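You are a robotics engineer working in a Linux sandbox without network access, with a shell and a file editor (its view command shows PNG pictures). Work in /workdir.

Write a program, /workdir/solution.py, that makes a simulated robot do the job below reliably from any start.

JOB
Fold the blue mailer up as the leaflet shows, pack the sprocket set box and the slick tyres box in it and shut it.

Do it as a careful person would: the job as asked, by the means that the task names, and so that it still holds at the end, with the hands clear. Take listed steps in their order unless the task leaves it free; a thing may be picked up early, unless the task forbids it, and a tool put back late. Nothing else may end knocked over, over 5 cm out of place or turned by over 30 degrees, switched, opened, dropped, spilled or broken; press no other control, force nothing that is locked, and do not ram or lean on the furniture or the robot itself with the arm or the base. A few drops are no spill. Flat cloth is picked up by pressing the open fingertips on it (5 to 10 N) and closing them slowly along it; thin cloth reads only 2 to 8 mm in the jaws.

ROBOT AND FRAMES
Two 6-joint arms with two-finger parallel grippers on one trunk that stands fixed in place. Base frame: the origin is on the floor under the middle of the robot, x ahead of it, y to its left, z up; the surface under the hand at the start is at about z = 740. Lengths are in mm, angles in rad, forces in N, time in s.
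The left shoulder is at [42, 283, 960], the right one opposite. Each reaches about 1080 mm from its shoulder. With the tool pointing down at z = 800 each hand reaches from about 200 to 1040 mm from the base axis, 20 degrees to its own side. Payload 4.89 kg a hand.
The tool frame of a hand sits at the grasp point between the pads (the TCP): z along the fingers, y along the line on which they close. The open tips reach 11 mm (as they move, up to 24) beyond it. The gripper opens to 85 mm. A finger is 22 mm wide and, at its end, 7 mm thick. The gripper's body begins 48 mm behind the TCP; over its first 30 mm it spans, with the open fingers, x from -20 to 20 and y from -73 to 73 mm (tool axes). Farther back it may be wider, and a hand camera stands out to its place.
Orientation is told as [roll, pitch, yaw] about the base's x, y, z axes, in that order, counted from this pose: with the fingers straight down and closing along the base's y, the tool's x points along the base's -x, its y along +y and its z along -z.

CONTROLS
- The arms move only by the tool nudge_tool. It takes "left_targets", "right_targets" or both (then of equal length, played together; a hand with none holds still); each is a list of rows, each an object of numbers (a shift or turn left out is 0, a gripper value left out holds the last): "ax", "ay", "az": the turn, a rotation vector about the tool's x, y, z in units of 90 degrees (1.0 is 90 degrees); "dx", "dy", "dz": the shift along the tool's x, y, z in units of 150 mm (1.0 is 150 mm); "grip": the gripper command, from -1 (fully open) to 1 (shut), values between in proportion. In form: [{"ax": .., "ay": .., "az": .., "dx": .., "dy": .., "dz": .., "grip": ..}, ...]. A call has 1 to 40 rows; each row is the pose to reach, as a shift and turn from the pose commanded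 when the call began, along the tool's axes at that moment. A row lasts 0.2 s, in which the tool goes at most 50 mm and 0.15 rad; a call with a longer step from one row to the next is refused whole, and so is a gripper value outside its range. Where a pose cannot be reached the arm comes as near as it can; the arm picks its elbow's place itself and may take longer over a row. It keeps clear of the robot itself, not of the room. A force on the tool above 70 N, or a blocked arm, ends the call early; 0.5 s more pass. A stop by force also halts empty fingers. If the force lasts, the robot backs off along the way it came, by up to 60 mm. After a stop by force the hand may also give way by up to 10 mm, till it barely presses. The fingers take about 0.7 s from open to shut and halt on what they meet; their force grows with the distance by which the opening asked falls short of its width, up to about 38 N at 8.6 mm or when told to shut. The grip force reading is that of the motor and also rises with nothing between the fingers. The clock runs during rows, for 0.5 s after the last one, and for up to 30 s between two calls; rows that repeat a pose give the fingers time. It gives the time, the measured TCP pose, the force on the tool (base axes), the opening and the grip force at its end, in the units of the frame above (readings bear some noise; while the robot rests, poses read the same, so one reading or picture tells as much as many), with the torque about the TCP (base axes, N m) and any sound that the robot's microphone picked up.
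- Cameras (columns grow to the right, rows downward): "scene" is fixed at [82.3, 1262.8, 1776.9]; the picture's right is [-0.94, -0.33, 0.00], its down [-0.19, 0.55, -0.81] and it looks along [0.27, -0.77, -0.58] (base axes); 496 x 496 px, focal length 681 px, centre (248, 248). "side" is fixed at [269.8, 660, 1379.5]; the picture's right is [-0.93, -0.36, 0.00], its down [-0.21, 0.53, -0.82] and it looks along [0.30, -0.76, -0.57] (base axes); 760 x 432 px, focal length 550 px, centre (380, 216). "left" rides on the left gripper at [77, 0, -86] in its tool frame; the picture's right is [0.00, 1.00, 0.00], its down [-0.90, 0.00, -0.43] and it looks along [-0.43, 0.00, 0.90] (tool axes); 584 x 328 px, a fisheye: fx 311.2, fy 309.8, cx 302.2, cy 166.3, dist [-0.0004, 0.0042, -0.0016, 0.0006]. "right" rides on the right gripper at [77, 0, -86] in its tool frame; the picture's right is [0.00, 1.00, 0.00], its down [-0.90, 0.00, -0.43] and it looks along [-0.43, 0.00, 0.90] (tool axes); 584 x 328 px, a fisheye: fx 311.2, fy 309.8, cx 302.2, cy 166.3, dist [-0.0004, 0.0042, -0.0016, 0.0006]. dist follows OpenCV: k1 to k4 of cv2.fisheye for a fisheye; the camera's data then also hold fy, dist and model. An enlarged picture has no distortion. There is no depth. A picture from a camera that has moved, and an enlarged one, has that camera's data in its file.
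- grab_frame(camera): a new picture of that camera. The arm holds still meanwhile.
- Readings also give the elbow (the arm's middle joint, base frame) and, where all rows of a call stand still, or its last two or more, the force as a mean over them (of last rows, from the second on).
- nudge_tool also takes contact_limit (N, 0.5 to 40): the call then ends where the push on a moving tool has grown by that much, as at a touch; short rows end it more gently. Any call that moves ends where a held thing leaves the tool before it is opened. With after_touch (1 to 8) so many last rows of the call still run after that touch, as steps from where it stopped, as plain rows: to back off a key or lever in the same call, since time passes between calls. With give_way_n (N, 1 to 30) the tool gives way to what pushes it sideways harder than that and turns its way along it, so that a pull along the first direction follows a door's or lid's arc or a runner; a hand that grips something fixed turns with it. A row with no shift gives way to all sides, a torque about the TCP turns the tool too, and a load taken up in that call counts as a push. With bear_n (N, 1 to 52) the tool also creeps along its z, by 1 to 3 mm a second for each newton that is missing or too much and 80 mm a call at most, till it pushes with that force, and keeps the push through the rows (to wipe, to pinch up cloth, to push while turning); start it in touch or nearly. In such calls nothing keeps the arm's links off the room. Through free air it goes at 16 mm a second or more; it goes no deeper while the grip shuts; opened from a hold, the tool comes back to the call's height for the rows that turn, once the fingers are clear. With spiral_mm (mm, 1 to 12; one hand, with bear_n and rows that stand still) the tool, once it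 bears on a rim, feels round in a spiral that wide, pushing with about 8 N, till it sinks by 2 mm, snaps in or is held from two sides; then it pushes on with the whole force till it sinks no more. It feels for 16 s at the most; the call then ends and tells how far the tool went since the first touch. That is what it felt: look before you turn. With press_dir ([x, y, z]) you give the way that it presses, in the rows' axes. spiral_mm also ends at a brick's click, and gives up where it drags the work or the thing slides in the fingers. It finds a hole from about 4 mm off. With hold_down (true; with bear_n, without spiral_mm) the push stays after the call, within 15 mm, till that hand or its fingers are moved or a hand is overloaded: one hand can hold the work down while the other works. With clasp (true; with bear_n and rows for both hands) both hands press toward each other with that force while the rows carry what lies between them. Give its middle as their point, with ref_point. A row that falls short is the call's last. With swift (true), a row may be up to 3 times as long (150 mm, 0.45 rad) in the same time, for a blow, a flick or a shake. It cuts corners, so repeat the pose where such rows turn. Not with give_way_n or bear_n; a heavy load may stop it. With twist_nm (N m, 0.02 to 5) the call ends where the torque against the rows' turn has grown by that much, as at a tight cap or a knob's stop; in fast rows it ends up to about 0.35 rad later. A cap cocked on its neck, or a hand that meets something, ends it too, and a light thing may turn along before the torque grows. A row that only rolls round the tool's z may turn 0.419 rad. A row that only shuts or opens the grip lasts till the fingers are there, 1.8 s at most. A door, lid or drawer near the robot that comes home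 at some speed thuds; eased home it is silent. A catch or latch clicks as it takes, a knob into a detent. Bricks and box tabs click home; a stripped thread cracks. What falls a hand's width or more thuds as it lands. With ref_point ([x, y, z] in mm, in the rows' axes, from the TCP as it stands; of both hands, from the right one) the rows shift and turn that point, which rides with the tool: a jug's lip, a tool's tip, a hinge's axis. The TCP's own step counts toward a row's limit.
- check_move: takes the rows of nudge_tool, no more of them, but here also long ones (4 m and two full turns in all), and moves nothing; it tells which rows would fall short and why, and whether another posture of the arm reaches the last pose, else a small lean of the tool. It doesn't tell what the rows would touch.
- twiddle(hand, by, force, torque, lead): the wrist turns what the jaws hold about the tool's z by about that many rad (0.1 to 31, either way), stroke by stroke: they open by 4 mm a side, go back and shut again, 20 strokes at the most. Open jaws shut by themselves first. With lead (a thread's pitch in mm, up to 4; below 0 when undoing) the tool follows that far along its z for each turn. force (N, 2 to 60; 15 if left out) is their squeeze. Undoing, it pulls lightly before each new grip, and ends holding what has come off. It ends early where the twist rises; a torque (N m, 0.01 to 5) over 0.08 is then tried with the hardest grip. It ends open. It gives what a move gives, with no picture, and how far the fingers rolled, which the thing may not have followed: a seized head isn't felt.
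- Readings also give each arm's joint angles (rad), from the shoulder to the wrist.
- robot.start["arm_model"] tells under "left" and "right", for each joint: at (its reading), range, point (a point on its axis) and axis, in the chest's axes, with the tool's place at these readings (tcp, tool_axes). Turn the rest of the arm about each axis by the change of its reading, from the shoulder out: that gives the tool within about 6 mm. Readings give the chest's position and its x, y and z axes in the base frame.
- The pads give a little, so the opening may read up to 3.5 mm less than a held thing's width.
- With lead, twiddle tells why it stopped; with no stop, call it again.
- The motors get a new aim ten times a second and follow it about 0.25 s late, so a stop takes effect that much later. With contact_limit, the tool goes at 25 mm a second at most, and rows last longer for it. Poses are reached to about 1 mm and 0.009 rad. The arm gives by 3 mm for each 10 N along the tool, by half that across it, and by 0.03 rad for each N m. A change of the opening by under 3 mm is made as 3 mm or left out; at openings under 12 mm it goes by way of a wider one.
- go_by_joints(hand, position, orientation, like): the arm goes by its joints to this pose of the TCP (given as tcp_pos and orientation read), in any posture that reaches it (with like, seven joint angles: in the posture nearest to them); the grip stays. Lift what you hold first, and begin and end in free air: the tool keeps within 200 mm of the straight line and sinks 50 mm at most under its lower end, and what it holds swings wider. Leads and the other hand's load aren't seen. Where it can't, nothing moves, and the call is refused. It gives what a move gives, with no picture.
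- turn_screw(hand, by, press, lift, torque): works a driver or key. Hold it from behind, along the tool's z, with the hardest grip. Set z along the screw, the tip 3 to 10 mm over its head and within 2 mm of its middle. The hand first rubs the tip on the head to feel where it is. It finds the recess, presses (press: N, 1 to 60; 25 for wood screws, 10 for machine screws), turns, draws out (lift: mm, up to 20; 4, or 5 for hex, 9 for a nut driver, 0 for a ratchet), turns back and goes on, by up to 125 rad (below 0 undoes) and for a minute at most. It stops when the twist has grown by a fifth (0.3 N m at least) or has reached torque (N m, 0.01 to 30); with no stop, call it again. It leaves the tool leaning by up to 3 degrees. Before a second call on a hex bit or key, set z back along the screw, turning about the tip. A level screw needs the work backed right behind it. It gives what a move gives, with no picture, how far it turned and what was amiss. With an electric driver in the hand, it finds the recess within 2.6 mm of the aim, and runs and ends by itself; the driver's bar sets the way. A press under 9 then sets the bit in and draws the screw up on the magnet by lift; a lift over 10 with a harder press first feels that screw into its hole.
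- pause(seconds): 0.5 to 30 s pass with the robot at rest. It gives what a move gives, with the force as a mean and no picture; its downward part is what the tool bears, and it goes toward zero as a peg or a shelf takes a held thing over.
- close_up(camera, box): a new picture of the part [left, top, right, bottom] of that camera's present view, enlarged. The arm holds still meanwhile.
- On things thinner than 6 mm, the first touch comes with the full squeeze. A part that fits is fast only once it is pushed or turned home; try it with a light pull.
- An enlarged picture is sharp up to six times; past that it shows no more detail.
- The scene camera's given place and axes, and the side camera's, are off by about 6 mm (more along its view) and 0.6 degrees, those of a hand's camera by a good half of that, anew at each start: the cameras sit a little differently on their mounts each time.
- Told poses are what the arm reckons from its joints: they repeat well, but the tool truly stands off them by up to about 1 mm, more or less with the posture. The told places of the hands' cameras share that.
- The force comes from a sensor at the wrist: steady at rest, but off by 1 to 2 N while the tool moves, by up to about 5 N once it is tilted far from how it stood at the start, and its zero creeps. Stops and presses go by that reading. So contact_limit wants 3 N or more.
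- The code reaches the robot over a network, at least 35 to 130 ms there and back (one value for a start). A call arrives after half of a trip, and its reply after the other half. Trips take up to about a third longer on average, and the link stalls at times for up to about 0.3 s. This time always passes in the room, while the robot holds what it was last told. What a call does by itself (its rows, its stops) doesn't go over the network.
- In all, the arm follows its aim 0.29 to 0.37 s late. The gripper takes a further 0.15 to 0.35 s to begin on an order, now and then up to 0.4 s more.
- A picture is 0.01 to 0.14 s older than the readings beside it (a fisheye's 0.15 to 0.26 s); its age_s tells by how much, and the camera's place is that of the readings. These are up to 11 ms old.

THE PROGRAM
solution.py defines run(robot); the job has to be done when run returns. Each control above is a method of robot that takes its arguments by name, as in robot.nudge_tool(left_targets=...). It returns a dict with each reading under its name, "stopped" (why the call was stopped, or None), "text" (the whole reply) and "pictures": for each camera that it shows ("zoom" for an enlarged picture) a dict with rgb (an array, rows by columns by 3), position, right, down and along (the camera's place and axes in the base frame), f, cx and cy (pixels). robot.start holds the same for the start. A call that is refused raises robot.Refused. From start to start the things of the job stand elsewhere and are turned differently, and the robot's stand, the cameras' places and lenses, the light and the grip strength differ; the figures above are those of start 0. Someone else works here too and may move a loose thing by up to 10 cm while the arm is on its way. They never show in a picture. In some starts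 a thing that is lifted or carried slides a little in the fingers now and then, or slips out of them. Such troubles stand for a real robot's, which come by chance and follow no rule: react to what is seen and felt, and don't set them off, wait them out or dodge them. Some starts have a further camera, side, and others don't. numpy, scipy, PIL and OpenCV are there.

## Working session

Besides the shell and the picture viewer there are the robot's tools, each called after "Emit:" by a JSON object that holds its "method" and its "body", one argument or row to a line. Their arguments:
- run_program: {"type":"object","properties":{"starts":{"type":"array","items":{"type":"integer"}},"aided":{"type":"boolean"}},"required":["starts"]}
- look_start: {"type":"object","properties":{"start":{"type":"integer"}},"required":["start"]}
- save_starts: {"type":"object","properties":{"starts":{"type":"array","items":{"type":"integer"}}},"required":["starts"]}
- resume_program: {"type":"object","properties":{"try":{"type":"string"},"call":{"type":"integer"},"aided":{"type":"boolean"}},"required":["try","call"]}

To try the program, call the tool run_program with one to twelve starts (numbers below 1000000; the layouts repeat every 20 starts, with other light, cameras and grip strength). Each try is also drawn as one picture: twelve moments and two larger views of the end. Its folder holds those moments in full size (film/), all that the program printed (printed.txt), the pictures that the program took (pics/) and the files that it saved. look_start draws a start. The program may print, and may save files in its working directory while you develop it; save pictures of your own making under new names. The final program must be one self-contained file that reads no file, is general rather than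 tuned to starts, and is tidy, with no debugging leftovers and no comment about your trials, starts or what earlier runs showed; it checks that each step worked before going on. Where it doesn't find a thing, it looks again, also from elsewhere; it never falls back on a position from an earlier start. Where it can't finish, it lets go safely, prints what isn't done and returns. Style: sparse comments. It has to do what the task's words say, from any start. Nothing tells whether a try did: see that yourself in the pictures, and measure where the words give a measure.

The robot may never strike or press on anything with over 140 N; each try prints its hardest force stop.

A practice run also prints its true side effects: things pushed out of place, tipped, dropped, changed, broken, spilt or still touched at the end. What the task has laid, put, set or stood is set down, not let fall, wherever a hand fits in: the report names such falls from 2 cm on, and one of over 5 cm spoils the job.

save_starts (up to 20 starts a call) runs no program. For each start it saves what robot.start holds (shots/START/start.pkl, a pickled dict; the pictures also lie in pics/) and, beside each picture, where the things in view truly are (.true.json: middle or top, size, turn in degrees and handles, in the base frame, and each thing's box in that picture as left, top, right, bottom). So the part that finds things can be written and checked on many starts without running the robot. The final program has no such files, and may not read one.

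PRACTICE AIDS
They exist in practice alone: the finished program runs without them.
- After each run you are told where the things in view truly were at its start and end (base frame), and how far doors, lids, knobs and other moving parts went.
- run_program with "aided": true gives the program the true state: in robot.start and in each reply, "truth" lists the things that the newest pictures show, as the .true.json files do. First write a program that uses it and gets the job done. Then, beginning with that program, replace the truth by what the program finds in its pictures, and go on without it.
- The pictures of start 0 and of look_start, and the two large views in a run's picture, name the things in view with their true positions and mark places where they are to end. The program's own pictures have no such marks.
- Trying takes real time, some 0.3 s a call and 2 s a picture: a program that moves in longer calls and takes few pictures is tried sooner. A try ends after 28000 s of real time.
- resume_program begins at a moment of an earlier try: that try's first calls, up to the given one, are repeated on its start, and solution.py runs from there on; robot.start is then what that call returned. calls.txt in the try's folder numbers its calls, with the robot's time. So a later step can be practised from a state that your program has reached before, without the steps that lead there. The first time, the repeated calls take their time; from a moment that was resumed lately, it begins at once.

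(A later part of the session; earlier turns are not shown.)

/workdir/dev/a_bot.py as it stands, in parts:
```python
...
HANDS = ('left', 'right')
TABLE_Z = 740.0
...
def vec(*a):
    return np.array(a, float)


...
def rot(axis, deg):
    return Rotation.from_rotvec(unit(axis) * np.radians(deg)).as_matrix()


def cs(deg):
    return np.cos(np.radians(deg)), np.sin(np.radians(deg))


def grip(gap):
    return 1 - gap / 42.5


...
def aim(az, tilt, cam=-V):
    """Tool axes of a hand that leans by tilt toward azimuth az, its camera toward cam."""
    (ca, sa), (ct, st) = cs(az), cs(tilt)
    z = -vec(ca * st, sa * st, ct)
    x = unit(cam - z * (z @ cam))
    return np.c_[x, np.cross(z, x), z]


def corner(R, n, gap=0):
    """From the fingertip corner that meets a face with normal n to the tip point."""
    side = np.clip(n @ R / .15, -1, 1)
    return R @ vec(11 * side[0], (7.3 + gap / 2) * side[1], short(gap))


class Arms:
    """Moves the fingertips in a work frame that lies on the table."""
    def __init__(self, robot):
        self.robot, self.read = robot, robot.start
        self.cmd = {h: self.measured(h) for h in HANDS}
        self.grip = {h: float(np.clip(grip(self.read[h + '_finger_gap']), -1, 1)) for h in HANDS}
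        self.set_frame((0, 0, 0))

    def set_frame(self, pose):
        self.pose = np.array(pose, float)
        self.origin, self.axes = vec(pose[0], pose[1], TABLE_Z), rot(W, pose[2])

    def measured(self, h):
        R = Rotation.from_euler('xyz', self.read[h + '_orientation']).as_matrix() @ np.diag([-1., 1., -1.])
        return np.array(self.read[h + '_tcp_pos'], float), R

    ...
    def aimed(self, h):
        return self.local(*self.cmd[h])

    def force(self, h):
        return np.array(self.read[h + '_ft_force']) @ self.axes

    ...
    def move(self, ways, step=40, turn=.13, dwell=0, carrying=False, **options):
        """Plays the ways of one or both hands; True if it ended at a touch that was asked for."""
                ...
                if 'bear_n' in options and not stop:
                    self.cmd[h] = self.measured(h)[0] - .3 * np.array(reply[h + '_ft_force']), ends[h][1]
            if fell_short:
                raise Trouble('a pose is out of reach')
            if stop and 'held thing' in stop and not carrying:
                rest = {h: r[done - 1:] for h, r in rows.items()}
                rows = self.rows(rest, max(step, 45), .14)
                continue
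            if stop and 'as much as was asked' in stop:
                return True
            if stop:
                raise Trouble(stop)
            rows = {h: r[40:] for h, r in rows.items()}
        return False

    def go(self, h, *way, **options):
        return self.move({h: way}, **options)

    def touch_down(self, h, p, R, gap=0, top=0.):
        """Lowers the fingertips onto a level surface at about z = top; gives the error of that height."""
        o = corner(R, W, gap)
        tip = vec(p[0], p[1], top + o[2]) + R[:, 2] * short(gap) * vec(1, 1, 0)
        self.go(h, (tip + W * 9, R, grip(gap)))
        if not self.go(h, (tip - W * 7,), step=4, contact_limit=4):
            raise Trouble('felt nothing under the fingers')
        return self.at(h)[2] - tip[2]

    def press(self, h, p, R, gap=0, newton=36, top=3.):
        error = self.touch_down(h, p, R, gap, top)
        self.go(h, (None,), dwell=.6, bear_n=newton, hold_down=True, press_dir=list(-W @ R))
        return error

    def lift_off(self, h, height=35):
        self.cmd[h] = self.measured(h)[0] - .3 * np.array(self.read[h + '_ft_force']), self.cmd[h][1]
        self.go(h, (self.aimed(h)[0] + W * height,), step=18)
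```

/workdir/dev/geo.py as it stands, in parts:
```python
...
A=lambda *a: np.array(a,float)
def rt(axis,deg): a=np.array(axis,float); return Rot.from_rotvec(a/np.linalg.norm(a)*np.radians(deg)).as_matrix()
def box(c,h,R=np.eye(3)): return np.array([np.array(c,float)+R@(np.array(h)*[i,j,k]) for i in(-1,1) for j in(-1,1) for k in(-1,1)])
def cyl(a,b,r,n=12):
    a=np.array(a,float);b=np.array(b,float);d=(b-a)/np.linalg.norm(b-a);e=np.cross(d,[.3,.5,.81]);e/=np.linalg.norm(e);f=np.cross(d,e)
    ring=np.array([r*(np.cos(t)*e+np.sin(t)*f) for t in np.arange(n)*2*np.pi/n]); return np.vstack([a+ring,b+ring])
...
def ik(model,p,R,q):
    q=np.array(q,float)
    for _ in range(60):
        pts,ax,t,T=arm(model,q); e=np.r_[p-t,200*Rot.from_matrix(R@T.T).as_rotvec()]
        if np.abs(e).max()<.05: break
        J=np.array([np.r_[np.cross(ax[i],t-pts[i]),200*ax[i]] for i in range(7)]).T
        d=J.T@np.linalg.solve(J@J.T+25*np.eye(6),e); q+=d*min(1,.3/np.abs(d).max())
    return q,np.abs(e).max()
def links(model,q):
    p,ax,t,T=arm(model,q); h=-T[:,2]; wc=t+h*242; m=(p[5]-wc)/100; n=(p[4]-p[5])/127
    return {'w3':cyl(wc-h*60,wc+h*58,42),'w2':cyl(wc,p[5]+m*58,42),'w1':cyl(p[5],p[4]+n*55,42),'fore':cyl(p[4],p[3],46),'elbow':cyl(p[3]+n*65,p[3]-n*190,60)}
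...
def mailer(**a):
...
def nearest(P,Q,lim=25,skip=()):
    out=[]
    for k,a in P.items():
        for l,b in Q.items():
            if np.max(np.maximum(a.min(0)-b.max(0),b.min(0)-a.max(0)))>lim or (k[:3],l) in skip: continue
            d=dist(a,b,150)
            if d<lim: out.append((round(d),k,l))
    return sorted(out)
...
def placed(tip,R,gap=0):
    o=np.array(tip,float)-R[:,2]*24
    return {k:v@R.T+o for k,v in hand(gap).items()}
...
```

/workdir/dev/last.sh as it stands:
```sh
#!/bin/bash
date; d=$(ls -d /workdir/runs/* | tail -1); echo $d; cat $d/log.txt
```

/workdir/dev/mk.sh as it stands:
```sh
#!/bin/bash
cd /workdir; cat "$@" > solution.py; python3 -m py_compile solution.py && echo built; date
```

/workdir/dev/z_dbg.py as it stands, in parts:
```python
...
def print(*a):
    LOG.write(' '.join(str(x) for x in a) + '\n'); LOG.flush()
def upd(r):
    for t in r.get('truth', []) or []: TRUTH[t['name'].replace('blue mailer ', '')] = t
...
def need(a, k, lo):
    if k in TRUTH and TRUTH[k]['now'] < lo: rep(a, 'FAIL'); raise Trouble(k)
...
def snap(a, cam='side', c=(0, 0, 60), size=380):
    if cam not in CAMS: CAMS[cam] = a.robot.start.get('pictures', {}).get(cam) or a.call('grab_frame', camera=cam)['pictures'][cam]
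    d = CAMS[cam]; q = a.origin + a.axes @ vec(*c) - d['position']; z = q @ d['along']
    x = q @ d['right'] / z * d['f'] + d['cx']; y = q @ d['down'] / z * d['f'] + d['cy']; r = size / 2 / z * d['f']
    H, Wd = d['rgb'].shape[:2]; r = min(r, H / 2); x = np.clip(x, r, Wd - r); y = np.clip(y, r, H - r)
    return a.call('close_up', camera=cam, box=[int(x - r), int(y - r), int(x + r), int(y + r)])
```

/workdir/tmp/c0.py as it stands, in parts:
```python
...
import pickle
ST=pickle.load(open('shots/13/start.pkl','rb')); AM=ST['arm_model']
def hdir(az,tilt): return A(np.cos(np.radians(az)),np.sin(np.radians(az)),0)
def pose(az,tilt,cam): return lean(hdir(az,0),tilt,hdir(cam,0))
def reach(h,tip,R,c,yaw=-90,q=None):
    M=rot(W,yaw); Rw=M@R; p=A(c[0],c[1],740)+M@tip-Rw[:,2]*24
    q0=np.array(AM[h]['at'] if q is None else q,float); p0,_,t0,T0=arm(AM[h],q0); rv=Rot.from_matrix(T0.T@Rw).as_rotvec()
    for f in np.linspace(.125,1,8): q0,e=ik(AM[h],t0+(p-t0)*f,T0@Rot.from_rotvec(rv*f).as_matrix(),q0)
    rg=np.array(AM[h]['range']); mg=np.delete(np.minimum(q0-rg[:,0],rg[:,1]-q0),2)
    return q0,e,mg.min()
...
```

View /workdir/runs/019_start13/film.png

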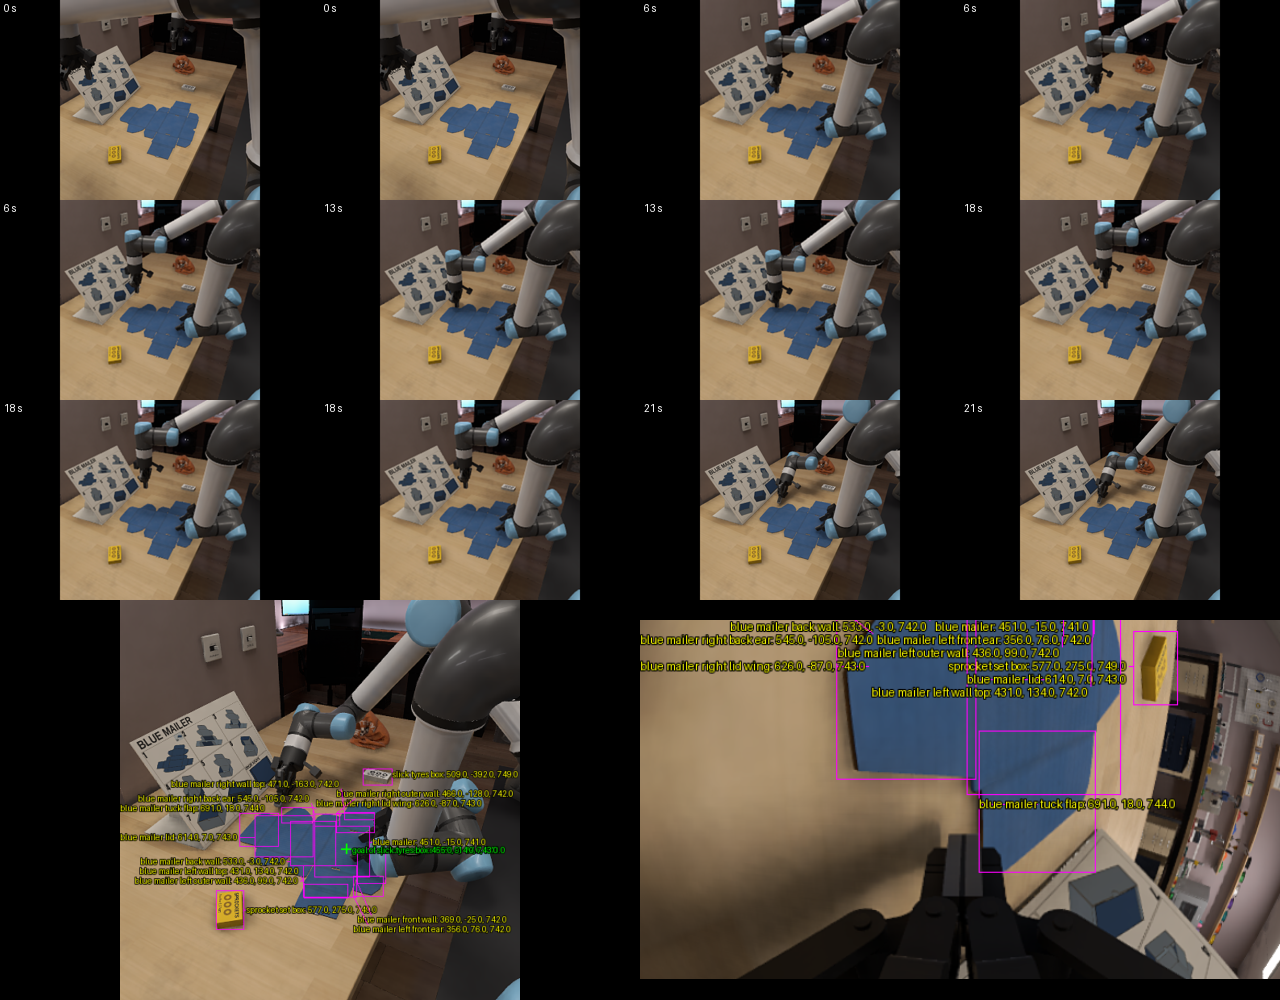

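```bash
cd /workdir
python3 - <<'E'
import json,glob,pickle,numpy as np
for i in range(20):
    T={}
    for f in glob.glob(f'shots/{i}/pics/*.true.json'):
        d=json.load(open(f)); d=d if isinstance(d,list) else d.get('things',d)
        for t in d: T[t['name']]=t
    if i==0: print([ (k,{a:b for a,b in v.items() if a not in('name','box')}) for k,v in T.items() if 'mailer ' not in k])
    m=T['blue mailer']; c=np.array(m['centre'])
    s=pickle.load(open(f'shots/{i}/start.pkl','rb'))
    o=f"{i} c{c[:2].round()} lid{(m['yaw']+90+180)%360-180:.0f} "
    for k in T:
        if 'mailer' not in k: o+=f"{k[:5]}{(np.array(T[k]['centre'])-c)[:2].round()}y{T[k].get('yaw',0):.0f} "
    print(o, sorted(s['pictures']) if len(s['pictures'])<4 else '')
E
```

```text
[('blue mailer', {'centre': [454.0, -42.0, 741.0], 'size': [166.0, 103.0, 3.0], 'yaw': -62.0, 'tilt': 0, 'foot_top_z': [740.0, 743.0]}), ('sprocket set box', {'centre': [603.0, 250.0, 749.0], 'size': [78.0, 50.0, 18.0], 'yaw': -1.0, 'tilt': 0, 'foot_top_z': [740.0, 758.0]}), ('slick tyres box', {'centre': [504.0, -317.0, 749.0], 'size': [84.0, 46.0, 18.0], 'yaw': -33.0, 'tilt': 0, 'foot_top_z': [740.0, 758.0]})]
0 c[454. -42.] lid28 sproc[149. 292.]y-1 slick[  50. -275.]y-33  
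1 c[550. -61.] lid36 sproc[ -2. 365.]y30 slick[  20. -297.]y-126  
2 c[433.  -8.] lid-57 sproc[ 37. 260.]y11 slick[  74. -411.]y58  
3 c[460.  57.] lid-10 sproc[ 68. 302.]y138 slick[ 127. -359.]y-169  
4 c[547.  -3.] lid1 sproc[ 96. 291.]y131 slick[ 135. -240.]y-27  
5 c[534.  90.] lid-22 sproc[102. 292.]y-43 slick[  92. -415.]y13  
6 c[582. -36.] lid-16 sproc[ 35. 303.]y63 slick[  27. -351.]y21  
7 c[479.  65.] lid23 sproc[ 67. 299.]y-58 slick[  68. -294.]y112  
8 c[533. -76.] lid-26 sproc[135. 376.]y177 slick[ 122. -287.]y-95  
9 c[417.  36.] lid-6 sproc[112. 312.]y32 slick[ 101. -374.]y-150 orang[ 198. -670.]y0  
10 c[585. -39.] lid17 sproc[ 52. 271.]y-15 slick[ 104. -428.]y73  
11 c[461.  38.] lid-95 sproc[-12. 274.]y-26 slick[  62. -342.]y178  
12 c[386.  12.] lid50 sproc[ 83. 313.]y-51 slick[  69. -316.]y134  
13 c[451. -15.] lid7 sproc[126. 290.]y129 slick[  58. -377.]y1  
14 c[660.  -9.] lid-36 sproc[ -2. 390.]y101 slick[  37. -286.]y74  
15 c[438.   1.] lid-124 sproc[ 90. 298.]y174 slick[  79. -343.]y87  
16 c[ 510. -154.] lid14 sproc[132. 313.]y-155 slick[ 110. -280.]y158  
17 c[445.  -4.] lid119 sproc[ 89. 262.]y166 slick[  86. -258.]y33  
18 c[580. -79.] lid-25 sproc[108. 308.]y-171 slick[  58. -320.]y-169  
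19 c[593. -15.] lid13 sproc[ -2. 352.]y44 slick[  70. -256.]y165 orang[ 172. -569.]y0  
```

```bash
cd /workdir && python3 - <<'E'
import cv2,numpy as np
ims=[cv2.resize(cv2.imread(f'shots/{i}/pics/000_scene.png'),(380,380)) for i in (17,15,11,2,12,14,0,6)]
cv2.imwrite('tmp/v.png',np.vstack([np.hstack(ims[:4]),np.hstack(ims[4:])]))
E
```

```text
(no output)
```

View /workdir/tmp/v.png

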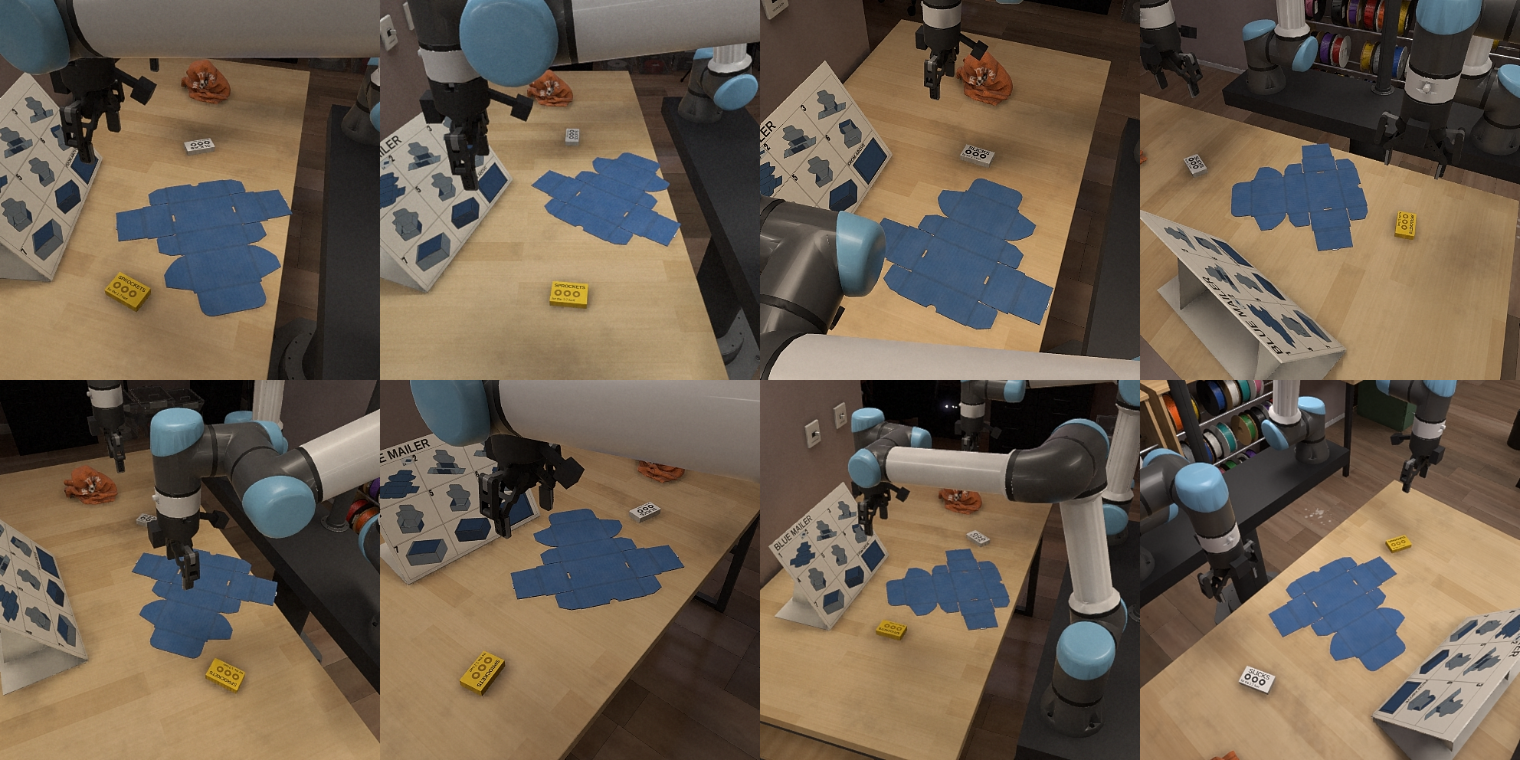

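```bash
cd /workdir && cat > dev/fake.py <<'E'
"""python3 dev/fake.py starts... : kinematic dry run of solution.py; prints worst margins between rep() calls"""
import sys, json, glob, pickle, builtins, os
sys.path.insert(0, '/workdir/dev')
from geo import *
from multiprocessing import Pool
def truth(i):
    T = {}
    for f in glob.glob(f'/workdir/shots/{i}/pics/*.true.json'):
        d = json.load(open(f)); d = d if isinstance(d, list) else d.get('things', d)
        for t in d: T[t['name']] = t
    return T
D = np.diag([-1., 1., -1.])
class Fake:
    Refused = RuntimeError
    def __init__(s, i):
        s.start = pickle.load(open(f'/workdir/shots/{i}/start.pkl', 'rb')); s.T = truth(i); s.start['truth'] = [s.T[k] for k in ('blue mailer', 'sprocket set box', 'slick tyres box')]
        s.AM = s.start['arm_model']; s.q = {h: np.array(s.AM[h]['at'], float) for h in ('left', 'right')}; s.t = 0
        s.pose = {h: (np.array(s.start[h + '_tcp_pos'], float), Rot.from_euler('xyz', s.start[h + '_orientation']).as_matrix() @ D) for h in s.q}
        s.g = {h: -1. for h in s.q}; s.worst = {}; s.state = None; s.a = None; s.n = 0
        c = s.T['blue mailer']['centre']
        s.env = {'table': box((c[0] + 300, 0, 730), (500, 900, 10)), 'leaf': np.array([(c[0] + 275 + v, c[1] + u, 740 + z) for u in (-330, 330) for v, z in ((0, 0), (140, 265), (193, 0))]), 'pole': cyl((0, 0, 700), (0, 0, 1500), 30)}
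        for k in ('sprocket set box', 'slick tyres box'): s.env[k[:5]] = box(s.T[k]['centre'], np.array(s.T[k]['size']) / 2, rt((0, 0, 1), s.T[k]['yaw']))
    def note(s, k, v, what=''):
        if k not in s.worst or v < s.worst[k][0]: s.worst[k] = (v, what)
    def parts(s, h):
        p, R = s.pose[h]; P = {k: v @ R.T + p for k, v in hand((1 - s.g[h]) * 42.5).items()}; P.update(links(s.AM[h], s.q[h])); return P
    def check(s, hs):
        P = {h: s.parts(h) for h in s.q}
        for d, k, l in nearest(P['left'], P['right'], 30)[:1]: s.note('LR', d, f'{k}/{l}')
        for h in hs:
            E = s.env
            for d, k, l in nearest({k: v for k, v in P[h].items() if k[:3] != 'pad'}, {'table': E['table']}, 6)[:1]: s.note(h[0] + 'T', d, k)
            for d, k, l in nearest(P[h], {k: v for k, v in E.items() if k != 'table'}, 15)[:1]: s.note(h[0] + 'E', d, f'{k}/{l}')
            if s.state is not None:
                M = {k: v @ s.a.axes.T + s.a.origin for k, v in mailer(**s.state[0]).items() if k not in s.state[1]}
                for d, k, l in nearest({k: v for k, v in P[h].items()}, M, 6, skip=[('pad', x) for x in s.state[2]])[:1]: s.note(h[0] + 'M', d, f'{k}/{l}')
    def reply(s, stop=None):
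        r = {'stopped': stop, 'text': '', 'time_s': s.t, 'truth': []}
        for h, (p, R) in s.pose.items():
            r.update({h + '_tcp_pos': p.copy(), h + '_orientation': Rot.from_matrix(R @ D).as_euler('xyz'), h + '_ft_force': [0, 0, 0], h + '_torque': [0, 0, 0], h + '_finger_gap': max((1 - s.g[h]) * 42.5, 0), h + '_finger_force': 0})
        return r
    def pause(s, seconds): s.t += seconds; return s.reply()
    def nudge_tool(s, left_targets=None, right_targets=None, **o):
        rows = {h: r for h, r in (('left', left_targets), ('right', right_targets)) if r}; p0 = dict(s.pose); n = len(list(rows.values())[0]); stop = None
        assert 1 <= n <= 40 and all(len(r) == n for r in rows.values())
        if 'contact_limit' in o and n > 2: n -= 2; stop = 'as much as was asked'
        for k in range(n):
            moved = []
            for h, r in rows.items():
                r = r[k]; p, R = p0[h]; p = p + R @ A(r['dx'], r['dy'], r['dz']) * 150; R = R @ Rot.from_rotvec(A(r['ax'], r['ay'], r['az']) * np.pi / 2).as_matrix()
                dp, dr = np.linalg.norm(p - s.pose[h][0]), Rot.from_matrix(R.T @ s.pose[h][1]).magnitude()
                if dp > 50 or dr > .15: s.note('ROW', -dp, f'{dr:.2f}')
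                if dp + dr > 1e-3 or s.g[h] != r['grip']: moved.append(h)
                q, e = ik(s.AM[h], p, R, s.q[h]); s.q[h] = q; s.pose[h] = p, R; s.g[h] = r['grip']
                rg = np.array(s.AM[h]['range']); mg = np.minimum(q - rg[:, 0], rg[:, 1] - q); mg[2] = 9
                if mg.min() < .25: s.note(h[0] + 'J', round(mg.min(), 2), f'q{mg.argmin()}')
                if e > 1: s.note(h[0] + 'IK', -round(e))
                if abs(np.sin(q[5])) < .3: s.note(h[0] + 'S', round(abs(np.sin(q[5])), 2))
                if q[3] < .45: s.note(h[0] + 'el', round(q[3], 2))
            s.t += .2
            if moved: s.check(moved)
        s.t += .7
        return s.reply(stop)
def one(i):
    os.chdir('/workdir/tmp'); F = Fake(i); G = {}; exec(open('/workdir/solution.py').read(), G); out = []
    def rep(a, tag, *h):
        F.a = a
        if F.worst: out.append(f'{tag}: ' + ' '.join(f'{k}{v}{"(" + w + ")" if w else ""}' for k, (v, w) in F.worst.items()))
        F.worst = {}
    def state(a, st=None, skip=(), touch=()): F.a = a; F.state = None if st is None else (st, skip, touch)
    tf = G['tframe']; first = [1]
    def tframe(a):
        if first: first.pop(); tf(a)
    G.update(rep=rep, snap=lambda *a, **k: None, need=lambda *a: None, print=lambda *a: out.append(' '.join(map(str, a))), state=state, tframe=tframe, FAKE=F)
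    G['run'](F)
    return f'== {i} t{F.t:.0f} ' + '; '.join(out)
if __name__ == '__main__':
    with Pool(min(os.cpu_count(), len(sys.argv) - 1)) as p:
        for o in p.imap(one, [int(x) for x in sys.argv[1:]]): print(o, flush=True)
E
cat >> dev/z_dbg.py <<'E'
def state(*a, **k): pass
FAKE = None
E
nproc; python3 - <<'E'
import pickle,numpy as np
s=pickle.load(open('shots/13/start.pkl','rb'))
for h in ('left','right'): print(s['arm_model'][h]['range'], s['arm_model'][h]['at'])
E
cat > dev/c_fold.py <<'E'


def hand(s):
    """The hand on side s of the mailer: 1 is the right, -1 the left."""
    return HANDS[s > 0]


def lean(s, tilt):
    return aim(90 - 90 * s, tilt)


def astride(s, tilt):
    """Leaning to side s with the jaws closing along v and the camera above."""
    return aim(90 - 90 * s, tilt, -s * U)


def on_panel(hinge, out, angle, radius, R, gap=0, clear=0):
    """Way point with a fingertip on the outer face of a panel that is raised by angle."""
    c, s = cs(angle)
    n = out * s - W * c
    return hinge + (out * c + W * s) * radius + n * (1.5 + clear) + corner(R, n, gap), R, grip(gap)


def front_wall(a, s):
    hold, h, R = hand(s), hand(-s), lean(s, 0)

    def at(angle, radius, u=52, sink=0):
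        c, t = cs(angle)
        return vec(s * u, -62.5 - radius * c - 1.5 * t, floor + 1.5 + radius * t - 1.5 * c - sink), R
    a.go(h, (vec(-s * 60, -150, 260), R, 1))
    a.move({hold: [(vec(s * 110, 22, 150), lean(s, 48), 1), (vec(s * 62, 22, 40),)], h: [(vec(0, -150, 140),), (vec(s * 52, -135, 40),)]})
    a.press(hold, (s * 62, 22), lean(s, 48))
    floor = a.touch_down(h, (s * 52, -133), R) + .3
    a.go(h, at(0, 67), at(0, 67), step=6)
    a.go(h, (None,), dwell=1.6, bear_n=13, press_dir=list(V @ R))
    rep(a, 'bear', h, hold)
    radius = -62.5 - a.aimed(h)[0][1] if not FAKE else 56
    a.go(h, *[at(d, radius - d * .02) for d in (1, 3, 6, 12, 24, 36, 48)], step=4, dwell=3)
    rep(a, 'a48', h)
    a.go(h, at(48, 74), at(26, 76, 45), at(24, 74, 40, 12), step=15)
    rep(a, 'off', h); need(a, 'front wall', 18)
    a.go(h, at(27, 62.5, 40, 12), at(45, 62.5, 35, 13), at(65, 62.5, 28, 14), at(90, 62.5, 15, 14), at(115, 48, -5), at(148, 48, -20), step=11)
    a.pause(5)
    rep(a, 'over', h, hold)
    a.go(h, at(115, 48, -20), at(90, 50, -20), at(65, 57, -20), (vec(-s * 20, -110, 110),), step=30)
    rep(a, 'rel')
    a.lift_off(hold)


def pinch_front(a, s, R, u, z):
    h = hand(s)
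    v = -51.5 - z * .14
    R = rot(U, 8) @ R
    p = vec(u, v, z)
    up = rot(U, 8) @ W
    a.go(h, (p + up * 75, R, grip(34)), (p + up * 30,), (p,), step=30)
    a.go(h, (None, None, 1), dwell=.6)
    rep(a, 'pinch', h)


def carry(a, h, pose, tilt, lift):
    """Way point that takes the pinched blank to a pose, tipped about its front crease."""
    tip, R = a.aimed(h)
    foot, tip_up = vec(0, -51.5, 0), rot(U, tilt)
    turn = rot(W, pose[2] - a.pose[2])
    shift = (vec(pose[0], pose[1], TABLE_Z) - a.origin) @ a.axes
    return turn @ (tip_up @ (tip - foot) + foot) + shift + W * lift, turn @ tip_up @ R


def square_up(a, s, goal):
    h, other = hand(-s), hand(s)
    a.go(other, (vec(s * 110, 22, 150),))
    start = a.pose
    a.set_frame(goal)
    a.go(other, (vec(s * 300, 20, 230), lean(s, 30)))
    a.set_frame(start)
    a.go(h, (vec(-s * 20, -80, 120), aim(0, 0, s * U - V)))
    pinch_front(a, -s, aim(0, 0, s * U), -s * 25, 22)
    way = [carry(a, h, start, 5, 10), carry(a, h, start, 6, 45)]
    way += [carry(a, h, start + (goal - start) * f, 6, 45) for f in (.25, .5, .75, 1)]
    last = [carry(a, h, goal, 5, 10), carry(a, h, goal, 0, 0)]
    a.go(h, *way[:2], step=15, carrying=True); rep(a, 'up', h); snap(a, 'scene', size=600)
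    a.go(h, *way[2:], step=30, turn=.1, carrying=True); rep(a, 'turned', h)
    a.go(h, *last, step=12, carrying=True); rep(a, 'down', h)
    a.set_frame(goal)
    a.go(h, (None, None, grip(34)), dwell=.6)
    a.go(h, (a.aimed(h)[0] + vec(0, -10, 80),))
    rep(a, 'free', h)
E
cat > dev/e5.py <<'E'
def run(robot):
    a = Arms(robot); upd(robot.start); tframe(a)
    try:
        yaw = (a.pose[2] + 90 + 180) % 360 - 180
        a.set_frame((*a.pose[:2], yaw - 90))
        s = -1 if yaw > 0 else 1
        front_wall(a, s); tframe(a)
        yaw = (a.pose[2] + 90 + 180) % 360 - 180
        a.set_frame((*a.pose[:2], yaw - 90))
        square_up(a, s, vec(a.pose[0] - 25, a.pose[1], -90))
    except Trouble as e: print('Trouble', e)
E
dev/mk.sh dev/a_bot.py dev/z_dbg.py dev/c_fold.py dev/e5.py; time python3 dev/fake.py 17 15 11 2 12 14 13 16
```

```text
2
[[-2.96706, 2.96706], [-1.65806, 1.95477], [0.0, 0.0], [0.03491, 2.86234], [-1.15192, 4.76475], [-2.96706, 2.96706], [-3.05433, 3.05433]] [0.00017, 0.29967, 0.0, 1.43082, 1.73049, 1.57045, -0.00087]
[[-2.96706, 2.96706], [-1.65806, 1.95477], [0.0, 0.0], [0.03491, 2.86234], [-1.15192, 4.76475], [-2.96706, 2.96706], [-3.05433, 3.05433]] [-0.10786, 0.08884, 0.0, 1.7661, 1.85651, 1.5708, -0.10786]
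built
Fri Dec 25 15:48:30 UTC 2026
== 17 t62 bear: lJ-0.2(q6); pinch: lJ-0.2(q6)
== 15 t62 bear: rJ-0.34(q6); pinch: rJ-0.34(q6)
== 11 t59 pinch: rJ0.24(q3)
== 2 t54 bear: rJ0.1(q3); pinch: rJ0.05(q3)
== 12 t54 bear: lJ-0.02(q3); pinch: lJ-0.05(q3)
== 14 t52 
== 13 t53 
== 16 t51 
real	0m6.640s
user	0m12.278s
sys	0m0.154s
```

```bash
cd /workdir && cat > tmp/g1.py <<'E'
exec(open('tmp/c0.py').read())
def marg(h,tip,R,c,yaw,Q):
    q,e,m=reach(h,tip,R,c,yaw); Q[h]=q
    if e>1: return -1
    return min(m, abs(np.sin(q[5]))-.15, q[3]-.3)
def wh(h,tip,R,c,yaw,q):
    P=placed(tip,R,0); M=rot(W,yaw)
    P.update({k:(v-A(c[0],c[1],740))@M for k,v in links(AM[h],q).items()}); return P
for c in [(386,12),(450,-100),(450,60),(560,0),(660,0)]:
  for th in (0,25,50,70,95,125,150):
    o=[]
    for s in(-1,1):
      for cam in(-1,1):
        for da in (0,20):
          h='right' if s>0 else 'left'; g='left' if s>0 else 'right'; Q={}
          R=aim(90-90*s+s*da,48,cam*V); m=marg(h,A(s*62,22,7),R,c,th-90,Q)
          if m<.12: continue
          d=99
          for p in (A(s*52,-120,0),A(-s*20,-22,33)):
            R2=aim(0,0,-V); m2=marg(g,p,R2,c,th-90,Q)
            n=nearest(wh(h,A(s*62,22,7),R,c,th-90,Q[h]),wh(g,p,R2,c,th-90,Q[g]),40); d=min(d,n[0][0] if n else 99)
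          o.append(f"s{s}c{cam}a{da}:{m:.1f}/{m2:.1f}"+(f"/d{d}" if d<99 else ''))
    print(c,th,' '.join(o))
E
python3 tmp/g1.py
```

```text
(386, 12) 0 s-1c-1a0:0.4/0.7 s-1c-1a20:0.5/0.7 s1c-1a0:0.4/0.7 s1c-1a20:0.5/0.7
(386, 12) 25 s-1c-1a0:0.2/0.7 s-1c-1a20:0.2/0.7 s-1c1a0:0.2/0.7 s-1c1a20:0.2/0.7 s1c-1a0:0.6/0.7 s1c-1a20:0.6/0.7 s1c1a0:0.3/0.7 s1c1a20:0.4/0.7
(386, 12) 50 s-1c-1a0:0.2/0.8 s-1c-1a20:0.1/0.8 s-1c1a0:0.2/0.8 s-1c1a20:0.1/0.8 s1c-1a0:0.6/0.7 s1c-1a20:0.7/0.7 s1c1a0:0.6/0.7 s1c1a20:0.7/0.7
(386, 12) 70 s-1c-1a0:0.3/0.8 s-1c-1a20:0.2/0.8 s-1c1a0:0.3/0.8 s-1c1a20:0.2/0.8 s1c-1a0:0.7/0.8 s1c-1a20:0.8/0.8 s1c1a0:0.7/0.8 s1c1a20:0.8/0.8
(386, 12) 95 s-1c-1a0:0.5/0.8 s-1c-1a20:0.4/0.8 s-1c1a0:0.5/0.8 s-1c1a20:0.4/0.8 s1c-1a0:0.8/0.7/d5 s1c-1a20:0.8/0.7/d0 s1c1a0:0.8/0.7/d5 s1c1a20:0.8/0.7/d0
(386, 12) 125 s-1c1a0:0.5/0.8 s-1c1a20:0.5/0.8 s1c-1a0:0.7/0.2/d0 s1c-1a20:0.7/0.2/d0 s1c1a0:0.7/0.2/d0 s1c1a20:0.6/0.2/d0
(386, 12) 150 s-1c1a0:0.6/0.8/d0 s-1c1a20:0.5/0.8/d16 s1c-1a0:0.7/-0.2/d0 s1c-1a20:0.8/-0.2/d0 s1c1a0:0.7/-0.2/d0 s1c1a20:0.8/-0.2/d0
(450, -100) 0 s-1c-1a0:0.6/0.6 s-1c-1a20:0.5/0.6 s-1c1a0:0.3/0.6 s1c-1a0:0.5/0.8 s1c-1a20:0.6/0.8 s1c1a20:0.3/0.8
(450, -100) 25 s-1c-1a0:0.5/0.7 s-1c-1a20:0.6/0.7 s-1c1a0:0.5/0.7 s-1c1a20:0.6/0.7 s1c-1a0:0.6/0.8 s1c-1a20:0.7/0.8 s1c1a0:0.6/0.8 s1c1a20:0.7/0.8
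(450, -100) 50 s-1c-1a0:0.5/0.7 s-1c-1a20:0.5/0.7 s-1c1a0:0.5/0.7 s-1c1a20:0.5/0.7 s1c-1a0:0.7/0.8 s1c-1a20:0.8/0.8 s1c1a0:0.7/0.8 s1c1a20:0.8/0.8
(450, -100) 70 s-1c-1a0:0.6/0.7 s-1c-1a20:0.5/0.7 s-1c1a0:0.6/0.7 s-1c1a20:0.5/0.7 s1c-1a0:0.8/0.8 s1c-1a20:0.8/0.8/d18 s1c1a0:0.8/0.8 s1c1a20:0.8/0.8/d18
(450, -100) 95 s-1c-1a0:0.5/0.7 s-1c-1a20:0.7/0.7 s-1c1a0:0.6/0.7 s-1c1a20:0.7/0.7 s1c-1a0:0.8/0.6/d0 s1c-1a20:0.8/0.6/d0 s1c1a0:0.8/0.6/d0 s1c1a20:0.8/0.6/d0
(450, -100) 125 s-1c1a0:0.5/0.8 s-1c1a20:0.5/0.8 s1c-1a0:0.8/0.1/d0 s1c-1a20:0.8/0.1/d0 s1c1a0:0.8/0.1/d0 s1c1a20:0.8/0.1/d0
(450, -100) 150 s-1c1a0:0.6/0.8/d0 s-1c1a20:0.5/0.8/d0 s1c-1a0:0.8/-0.3/d0 s1c-1a20:0.7/-0.3/d0 s1c1a0:0.8/-0.3/d0 s1c1a20:0.7/-0.3/d0
(450, 60) 0 s-1c-1a0:0.5/0.8 s-1c-1a20:0.6/0.8 s-1c1a20:0.2/0.8 s1c-1a0:0.5/0.7 s1c-1a20:0.5/0.7 s1c1a0:0.2/0.7
(450, 60) 25 s-1c-1a0:0.2/0.8 s-1c-1a20:0.4/0.8 s-1c1a0:0.2/0.8 s-1c1a20:0.1/0.8 s1c-1a0:0.5/0.7 s1c-1a20:0.6/0.7 s1c1a0:0.2/0.7 s1c1a20:0.4/0.7
(450, 60) 50 s-1c-1a0:0.2/0.8 s-1c-1a20:0.2/0.8 s-1c1a0:0.2/0.8 s-1c1a20:0.2/0.8 s1c-1a0:0.6/0.7 s1c-1a20:0.7/0.7 s1c1a0:0.6/0.7 s1c1a20:0.7/0.7
(450, 60) 70 s-1c-1a0:0.3/0.8 s-1c-1a20:0.2/0.8 s-1c1a0:0.3/0.8 s-1c1a20:0.2/0.8 s1c-1a0:0.7/0.8 s1c-1a20:0.6/0.8 s1c1a0:0.7/0.8 s1c1a20:0.6/0.8
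(450, 60) 95 s-1c-1a0:0.4/0.8 s-1c-1a20:0.3/0.8 s-1c1a0:0.4/0.8 s-1c1a20:0.3/0.8 s1c-1a0:0.5/0.8/d0 s1c-1a20:0.3/0.8/d0 s1c1a0:0.5/0.8/d0 s1c1a20:0.3/0.8/d0
(450, 60) 125 s-1c-1a20:0.2/0.8 s-1c1a0:0.5/0.8 s-1c1a20:0.6/0.8
(450, 60) 150 s-1c1a0:0.6/0.8/d0 s-1c1a20:0.5/0.8/d39 s1c-1a0:0.2/-0.1/d0 s1c-1a20:0.3/-0.1/d0 s1c1a0:0.2/-0.1/d0 s1c1a20:0.3/-0.1/d0
(560, 0) 0 s-1c-1a0:0.5/0.8 s-1c-1a20:0.6/0.8 s1c-1a0:0.5/0.8 s1c-1a20:0.6/0.8
(560, 0) 25 s-1c-1a0:0.6/0.8 s-1c-1a20:0.5/0.8 s-1c1a0:0.6/0.8 s-1c1a20:0.4/0.8 s1c-1a0:0.6/0.8 s1c-1a20:0.7/0.8 s1c1a0:0.4/0.8 s1c1a20:0.5/0.8
(560, 0) 50 s-1c-1a0:0.5/0.8 s-1c-1a20:0.5/0.8 s-1c1a0:0.5/0.8 s-1c1a20:0.5/0.8 s1c-1a0:0.7/0.8 s1c-1a20:0.6/0.8 s1c1a0:0.7/0.8 s1c1a20:0.6/0.8
(560, 0) 70 s-1c-1a0:0.6/0.8 s-1c-1a20:0.5/0.8 s-1c1a0:0.6/0.8 s-1c1a20:0.5/0.8 s1c-1a0:0.5/0.8 s1c-1a20:0.2/0.8/d0 s1c1a0:0.5/0.8 s1c1a20:0.2/0.8/d0
(560, 0) 95 s-1c-1a0:0.7/0.8 s-1c-1a20:0.6/0.8 s-1c1a0:0.7/0.8 s-1c1a20:0.6/0.8
(560, 0) 125 s-1c-1a20:0.3/0.8 s-1c1a0:0.5/0.8 s-1c1a20:0.6/0.8
(560, 0) 150 s-1c1a0:0.6/0.8/d0 s-1c1a20:0.5/0.8 s1c-1a20:0.2/-0.1/d0 s1c1a20:0.2/-0.1/d0
(660, 0) 0 s-1c-1a0:0.5/0.8 s-1c-1a20:0.6/0.8 s1c-1a0:0.5/0.8 s1c-1a20:0.6/0.8
(660, 0) 25 s-1c-1a0:0.6/0.8 s-1c-1a20:0.5/0.8 s-1c1a0:0.6/0.8 s-1c1a20:0.3/0.8 s1c-1a0:0.6/0.8 s1c-1a20:0.7/0.8 s1c1a0:0.4/0.8 s1c1a20:0.5/0.8
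(660, 0) 50 s-1c-1a0:0.7/0.8 s-1c-1a20:0.7/0.8 s-1c1a0:0.7/0.8 s-1c1a20:0.7/0.8 s1c-1a0:0.4/0.8 s1c1a0:0.4/0.8
(660, 0) 70 s-1c-1a0:0.8/0.8 s-1c-1a20:0.7/0.8 s-1c1a0:0.8/0.8 s-1c1a20:0.7/0.8
(660, 0) 95 s-1c-1a0:0.7/0.8 s-1c-1a20:0.8/0.8 s-1c1a0:0.7/0.8 s-1c1a20:0.8/0.8
(660, 0) 125 s-1c-1a0:0.2/0.8 s-1c-1a20:0.4/0.8 s-1c1a0:0.5/0.8 s-1c1a20:0.6/0.8
(660, 0) 150 s-1c1a0:0.5/0.8/d0 s-1c1a20:0.5/0.8
```

```bash
cd /workdir && python3 - <<'E'
s=open('dev/c_fold.py').read()
s=s.replace('''def front_wall(a, s):
    hold, h, R = hand(s), hand(-s), lean(s, 0)
''','''def holding_side(a):
    """The side to which a hand leans most easily, as the blank lies."""
    turned = a.pose[2] + 90
    if abs(turned) > 75:
        return -int(np.sign(turned))
    return min((-1, 1), key=lambda s: abs(np.linalg.norm((a.origin + a.axes[:, 0] * 255 * s)[:2] - (60, -420 * s)) - 500))


def front_wall(a, s):
    hold, h, R = hand(s), hand(-s), lean(s, 0)
    leaning = aim(90 - 90 * s, 48, V if abs(a.pose[2] + 90) > 90 else -V)
''')
s=s.replace("(vec(s * 110, 22, 150), lean(s, 48), 1)","(vec(s * 70, 22, 130), leaning, 1)").replace("(s * 62, 22), lean(s, 48))","(s * 62, 22), leaning)")
s=s.replace("a.go(other, (vec(s * 110, 22, 150),))","a.go(other, (vec(s * 75, 22, 110),))")
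open('dev/c_fold.py','w').write(s)
s=open('dev/e5.py').read()
s=s.replace("s = -1 if yaw > 0 else 1","s = holding_side(a)")
open('dev/e5.py','w').write(s)
E
dev/mk.sh dev/a_bot.py dev/z_dbg.py dev/c_fold.py dev/e5.py; time python3 dev/fake.py $(seq 0 19)
```

```text
built
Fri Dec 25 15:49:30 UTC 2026
== 0 t53 pinch: lJ0.2(q6); up: lJ0.18(q6); turned: lJ0.24(q6)
== 1 t52 
== 2 t55 pinch: rJ-0.3(q6); up: rJ-0.33(q6); turned: rJ-0.25(q6)
== 3 t52 
== 4 t51 
== 5 t52 
== 6 t51 
== 7 t54 
== 8 t52 
== 9 t53 
== 10 t51 
== 11 t59 
== 12 t54 pinch: lJ-0.23(q6); up: lJ-0.27(q6); turned: lJ-0.2(q6)
== 13 t53 
== 14 t52 
== 15 t59 
== 16 t51 
== 17 t59 
== 18 t52 
== 19 t52 
real	0m14.141s
user	0m26.877s
sys	0m0.113s
```

```bash
cd /workdir && python3 - <<'E'
s=open('dev/c_fold.py').read()
s=s.replace('''    a.go(h, (vec(-s * 20, -80, 120), aim(0, 0, s * U - V)))
    pinch_front(a, -s, aim(0, 0, s * U), -s * 25, 22)''','''    camera = U if start[2] < -90 else -U
    a.go(h, (vec(-s * 20, -80, 120), aim(0, 0, camera - V)))
    pinch_front(a, -s, aim(0, 0, camera), 0, 14)''')
open('dev/c_fold.py','w').write(s)
E
dev/mk.sh dev/a_bot.py dev/z_dbg.py dev/c_fold.py dev/e5.py; time python3 dev/fake.py 0 2 12 17 15 11
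```

```text
built
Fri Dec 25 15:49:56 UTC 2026
== 0 t53 
== 2 t55 
== 12 t54 
== 17 t59 
== 15 t59 
== 11 t59 
real	0m5.008s
user	0m9.454s
sys	0m0.063s
```

Emit:
{"method": "run_program", "body": {
  "starts": [17],
  "aided": true
}}

```text
start 17: the program ran to its end; ended at 62 s after 26 calls; force stops 0; side effects: none; picture: runs/020_start17/film.png
truly, at the start (base frame, mm): blue mailer middle [445.0, -4.0, 741.0], turned 29.0 degrees; sprocket set box middle [534.0, 258.0, 749.0], turned 166.0 degrees; blue mailer inside top [443.0, -1.0, 743.0], turned 29.0 degrees; slick tyres box middle [531.0, -262.0, 749.0], turned 33.0 degrees; blue mailer right back ear middle [496.0, 117.0, 741.0], turned to 0.0 degrees (shut 90.0, open 0.0); blue mailer right inner wall middle [606.0, 84.0, 741.0], turned to -0.0 degrees (shut 90.0, open 0.0); blue mailer right wall top middle [577.0, 68.0, 741.0], turned to -0.0 degrees (shut 90.0, open 0.0); blue mailer right lid wing middle [450.0, 186.0, 741.0], turned to 0.0 degrees (shut 90.0, open 0.0); blue mailer right outer wall middle [546.0, 51.0, 741.0], turned to -0.0 degrees (shut 90.0, open 0.0); blue mailer front wall middle [485.0, -77.0, 741.0], turned to 0.0 degrees (shut 90.0, open 0.0); blue mailer right front ear middle [574.0, -26.0, 741.0], turned to -0.0 degrees (shut 90.0, open 0.0); mailer leaflet middle [835.0, 94.0, 873.0], turned -78.0 degrees; blue mailer back wall middle [405.0, 69.0, 741.0], turned to -0.0 degrees (shut 90.0, open 0.0); blue mailer left front ear middle [394.0, -125.0, 741.0], turned to -0.0 degrees (shut 90.0, open 0.0); blue mailer lid middle [366.0, 140.0, 741.0], turned to -0.0 degrees (shut 90.0, open 0.0); blue mailer tuck flap middle [329.0, 208.0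, 741.0], turned to -0.0 degrees (shut 90.0, open 0.0)
truly, at the end (base frame, mm): blue mailer middle [421.0, -4.0, 742.0], turned -90.0 degrees; sprocket set box middle [607.0, 263.0, 749.0], turned -144.0 degrees; blue mailer inside top [425.0, -4.0, 743.0], turned -90.0 degrees; slick tyres box middle [531.0, -262.0, 749.0], turned 33.0 degrees; blue mailer front wall middle [365.0, -3.0, 773.0], turned to 81.8 degrees (shut 90.0, open 0.0); blue mailer right front ear middle [362.0, -106.0, 771.0], turned to -5.9 degrees (shut 90.0, open 0.0); blue mailer left front ear middle [363.0, 99.0, 771.0], turned to -5.9 degrees (shut 90.0, open 0.0); blue mailer right outer wall middle [420.0, -119.0, 742.0], turned to 0.0 degrees (shut 90.0, open 0.0); blue mailer left outer wall middle [421.0, 111.0, 742.0], turned to 0.2 degrees (shut 90.0, open 0.0); blue mailer back wall middle [504.0, -4.0, 741.0], turned to 0.1 degrees (shut 90.0, open 0.0); blue mailer right wall top middle [420.0, -153.0, 742.0], turned to -0.0 degrees (shut 90.0, open 0.0); blue mailer left wall top middle [422.0, 146.0, 742.0], turned to -0.0 degrees (shut 90.0, open 0.0); blue mailer right back ear middle [502.0, -107.0, 742.0], turned to 0.0 degrees (shut 90.0, open 0.0); blue mailer left back ear middle [503.0, 98.0, 742.0], turned to 0.1 degrees (shut 90.0, open 0.0); blue mailer right inner wall middle [419.0, -187.0, 742.0], turned to -0.0 degrees (shut 90.0, open 0.0); blue mailer left inner wall middle [422.0, 180.0, 742.0], turned to -0.0 degrees (shut 90.0, open 0.0)
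truly, parts that move: blue mailer right back ear turns from 90 (shut) to 0 (open) degrees: 0 at the start, 0 to 0 on the way, 0 at the end; blue mailer right inner wall turns from 90 (shut) to 0 (open) degrees: -0 at the start, -0 to -0 on the way, -0 at the end; blue mailer right wall top turns from 90 (shut) to 0 (open) degrees: -0 at the start, -0 to -0 on the way, -0 at the end; blue mailer right lid wing turns from 90 (shut) to 0 (open) degrees: 0 at the start, 0 to 0 on the way, 0 at the end; blue mailer right outer wall turns from 90 (shut) to 0 (open) degrees: -0 at the start, -0 to -0 on the way, 0 at the end; blue mailer front wall turns from 90 (shut) to 0 (open) degrees: 0 at the start, 0 to 143.3 on the way, 81.8 at the end; blue mailer right front ear turns from 90 (shut) to 0 (open) degrees: -0 at the start, -18.8 to -0 on the way, -5.9 at the end; blue mailer back wall turns from 90 (shut) to 0 (open) degrees: -0 at the start, -0 to 0.9 on the way, 0.1 at the end
```

```bash
cd /workdir && dev/last.sh
```

```text
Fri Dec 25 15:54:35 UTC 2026
/workdir/runs/020_start17
bear #9 t17 R[-52.2 -125. 0.7] F[0.1 -13.5 1.9] L[-61.8 21.1 6.7] F[1.5 7.7 36.4] M[0 0 1] 0 0 |
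a48 #10 t24 R[-51.8 -105.8 46.3] F[-1.6 -11.5 7.2] M[0 0 1] 0 0 | FW46
off #11 t26 R[-40.4 -131.2 18.5] F[-0.3 0.4 1. ] M[0 0 1] 0 0 | FW22
over #13 t35 R[19.8 -24.3 30.9] F[-3.8 -6. 6.4] L[-61.5 20.8 6.7] F[2.5 5.9 35.7] M[0 1 1] 1 0 | FW143 LFE-19 RFE-19
rel #14 t37 M[0 1 1] 1 0 | FW83 LFE-6 RFE-6
pinch #20 t50 R[0.2 -53.8 14. ] F[0.4 -0.5 -0.1] g2.9 M[0 -1 2] 0 0 | FW82
up #21 t51 R[0.3 -55.4 58.7] F[0.2 -0.5 -1.2] g2.9 M[0 -2 39] 0 8 | FW68
turned #23 t57 R[-68.8 39.5 58.6] F[0.4 0.1 0.6] g2.9 M[-23 12 38] -120 9 | FW67
down #24 t58 R[-67.3 38.7 14.7] F[-0.2 0. 0.9] g2.9 M[-21 11 2] -120 0 | FW82
free #26 t62 R[0.6 -63.1 94.2] F[-0.2 -0.9 0.2] g34.0 M[1 1 2] 0 0 |
```

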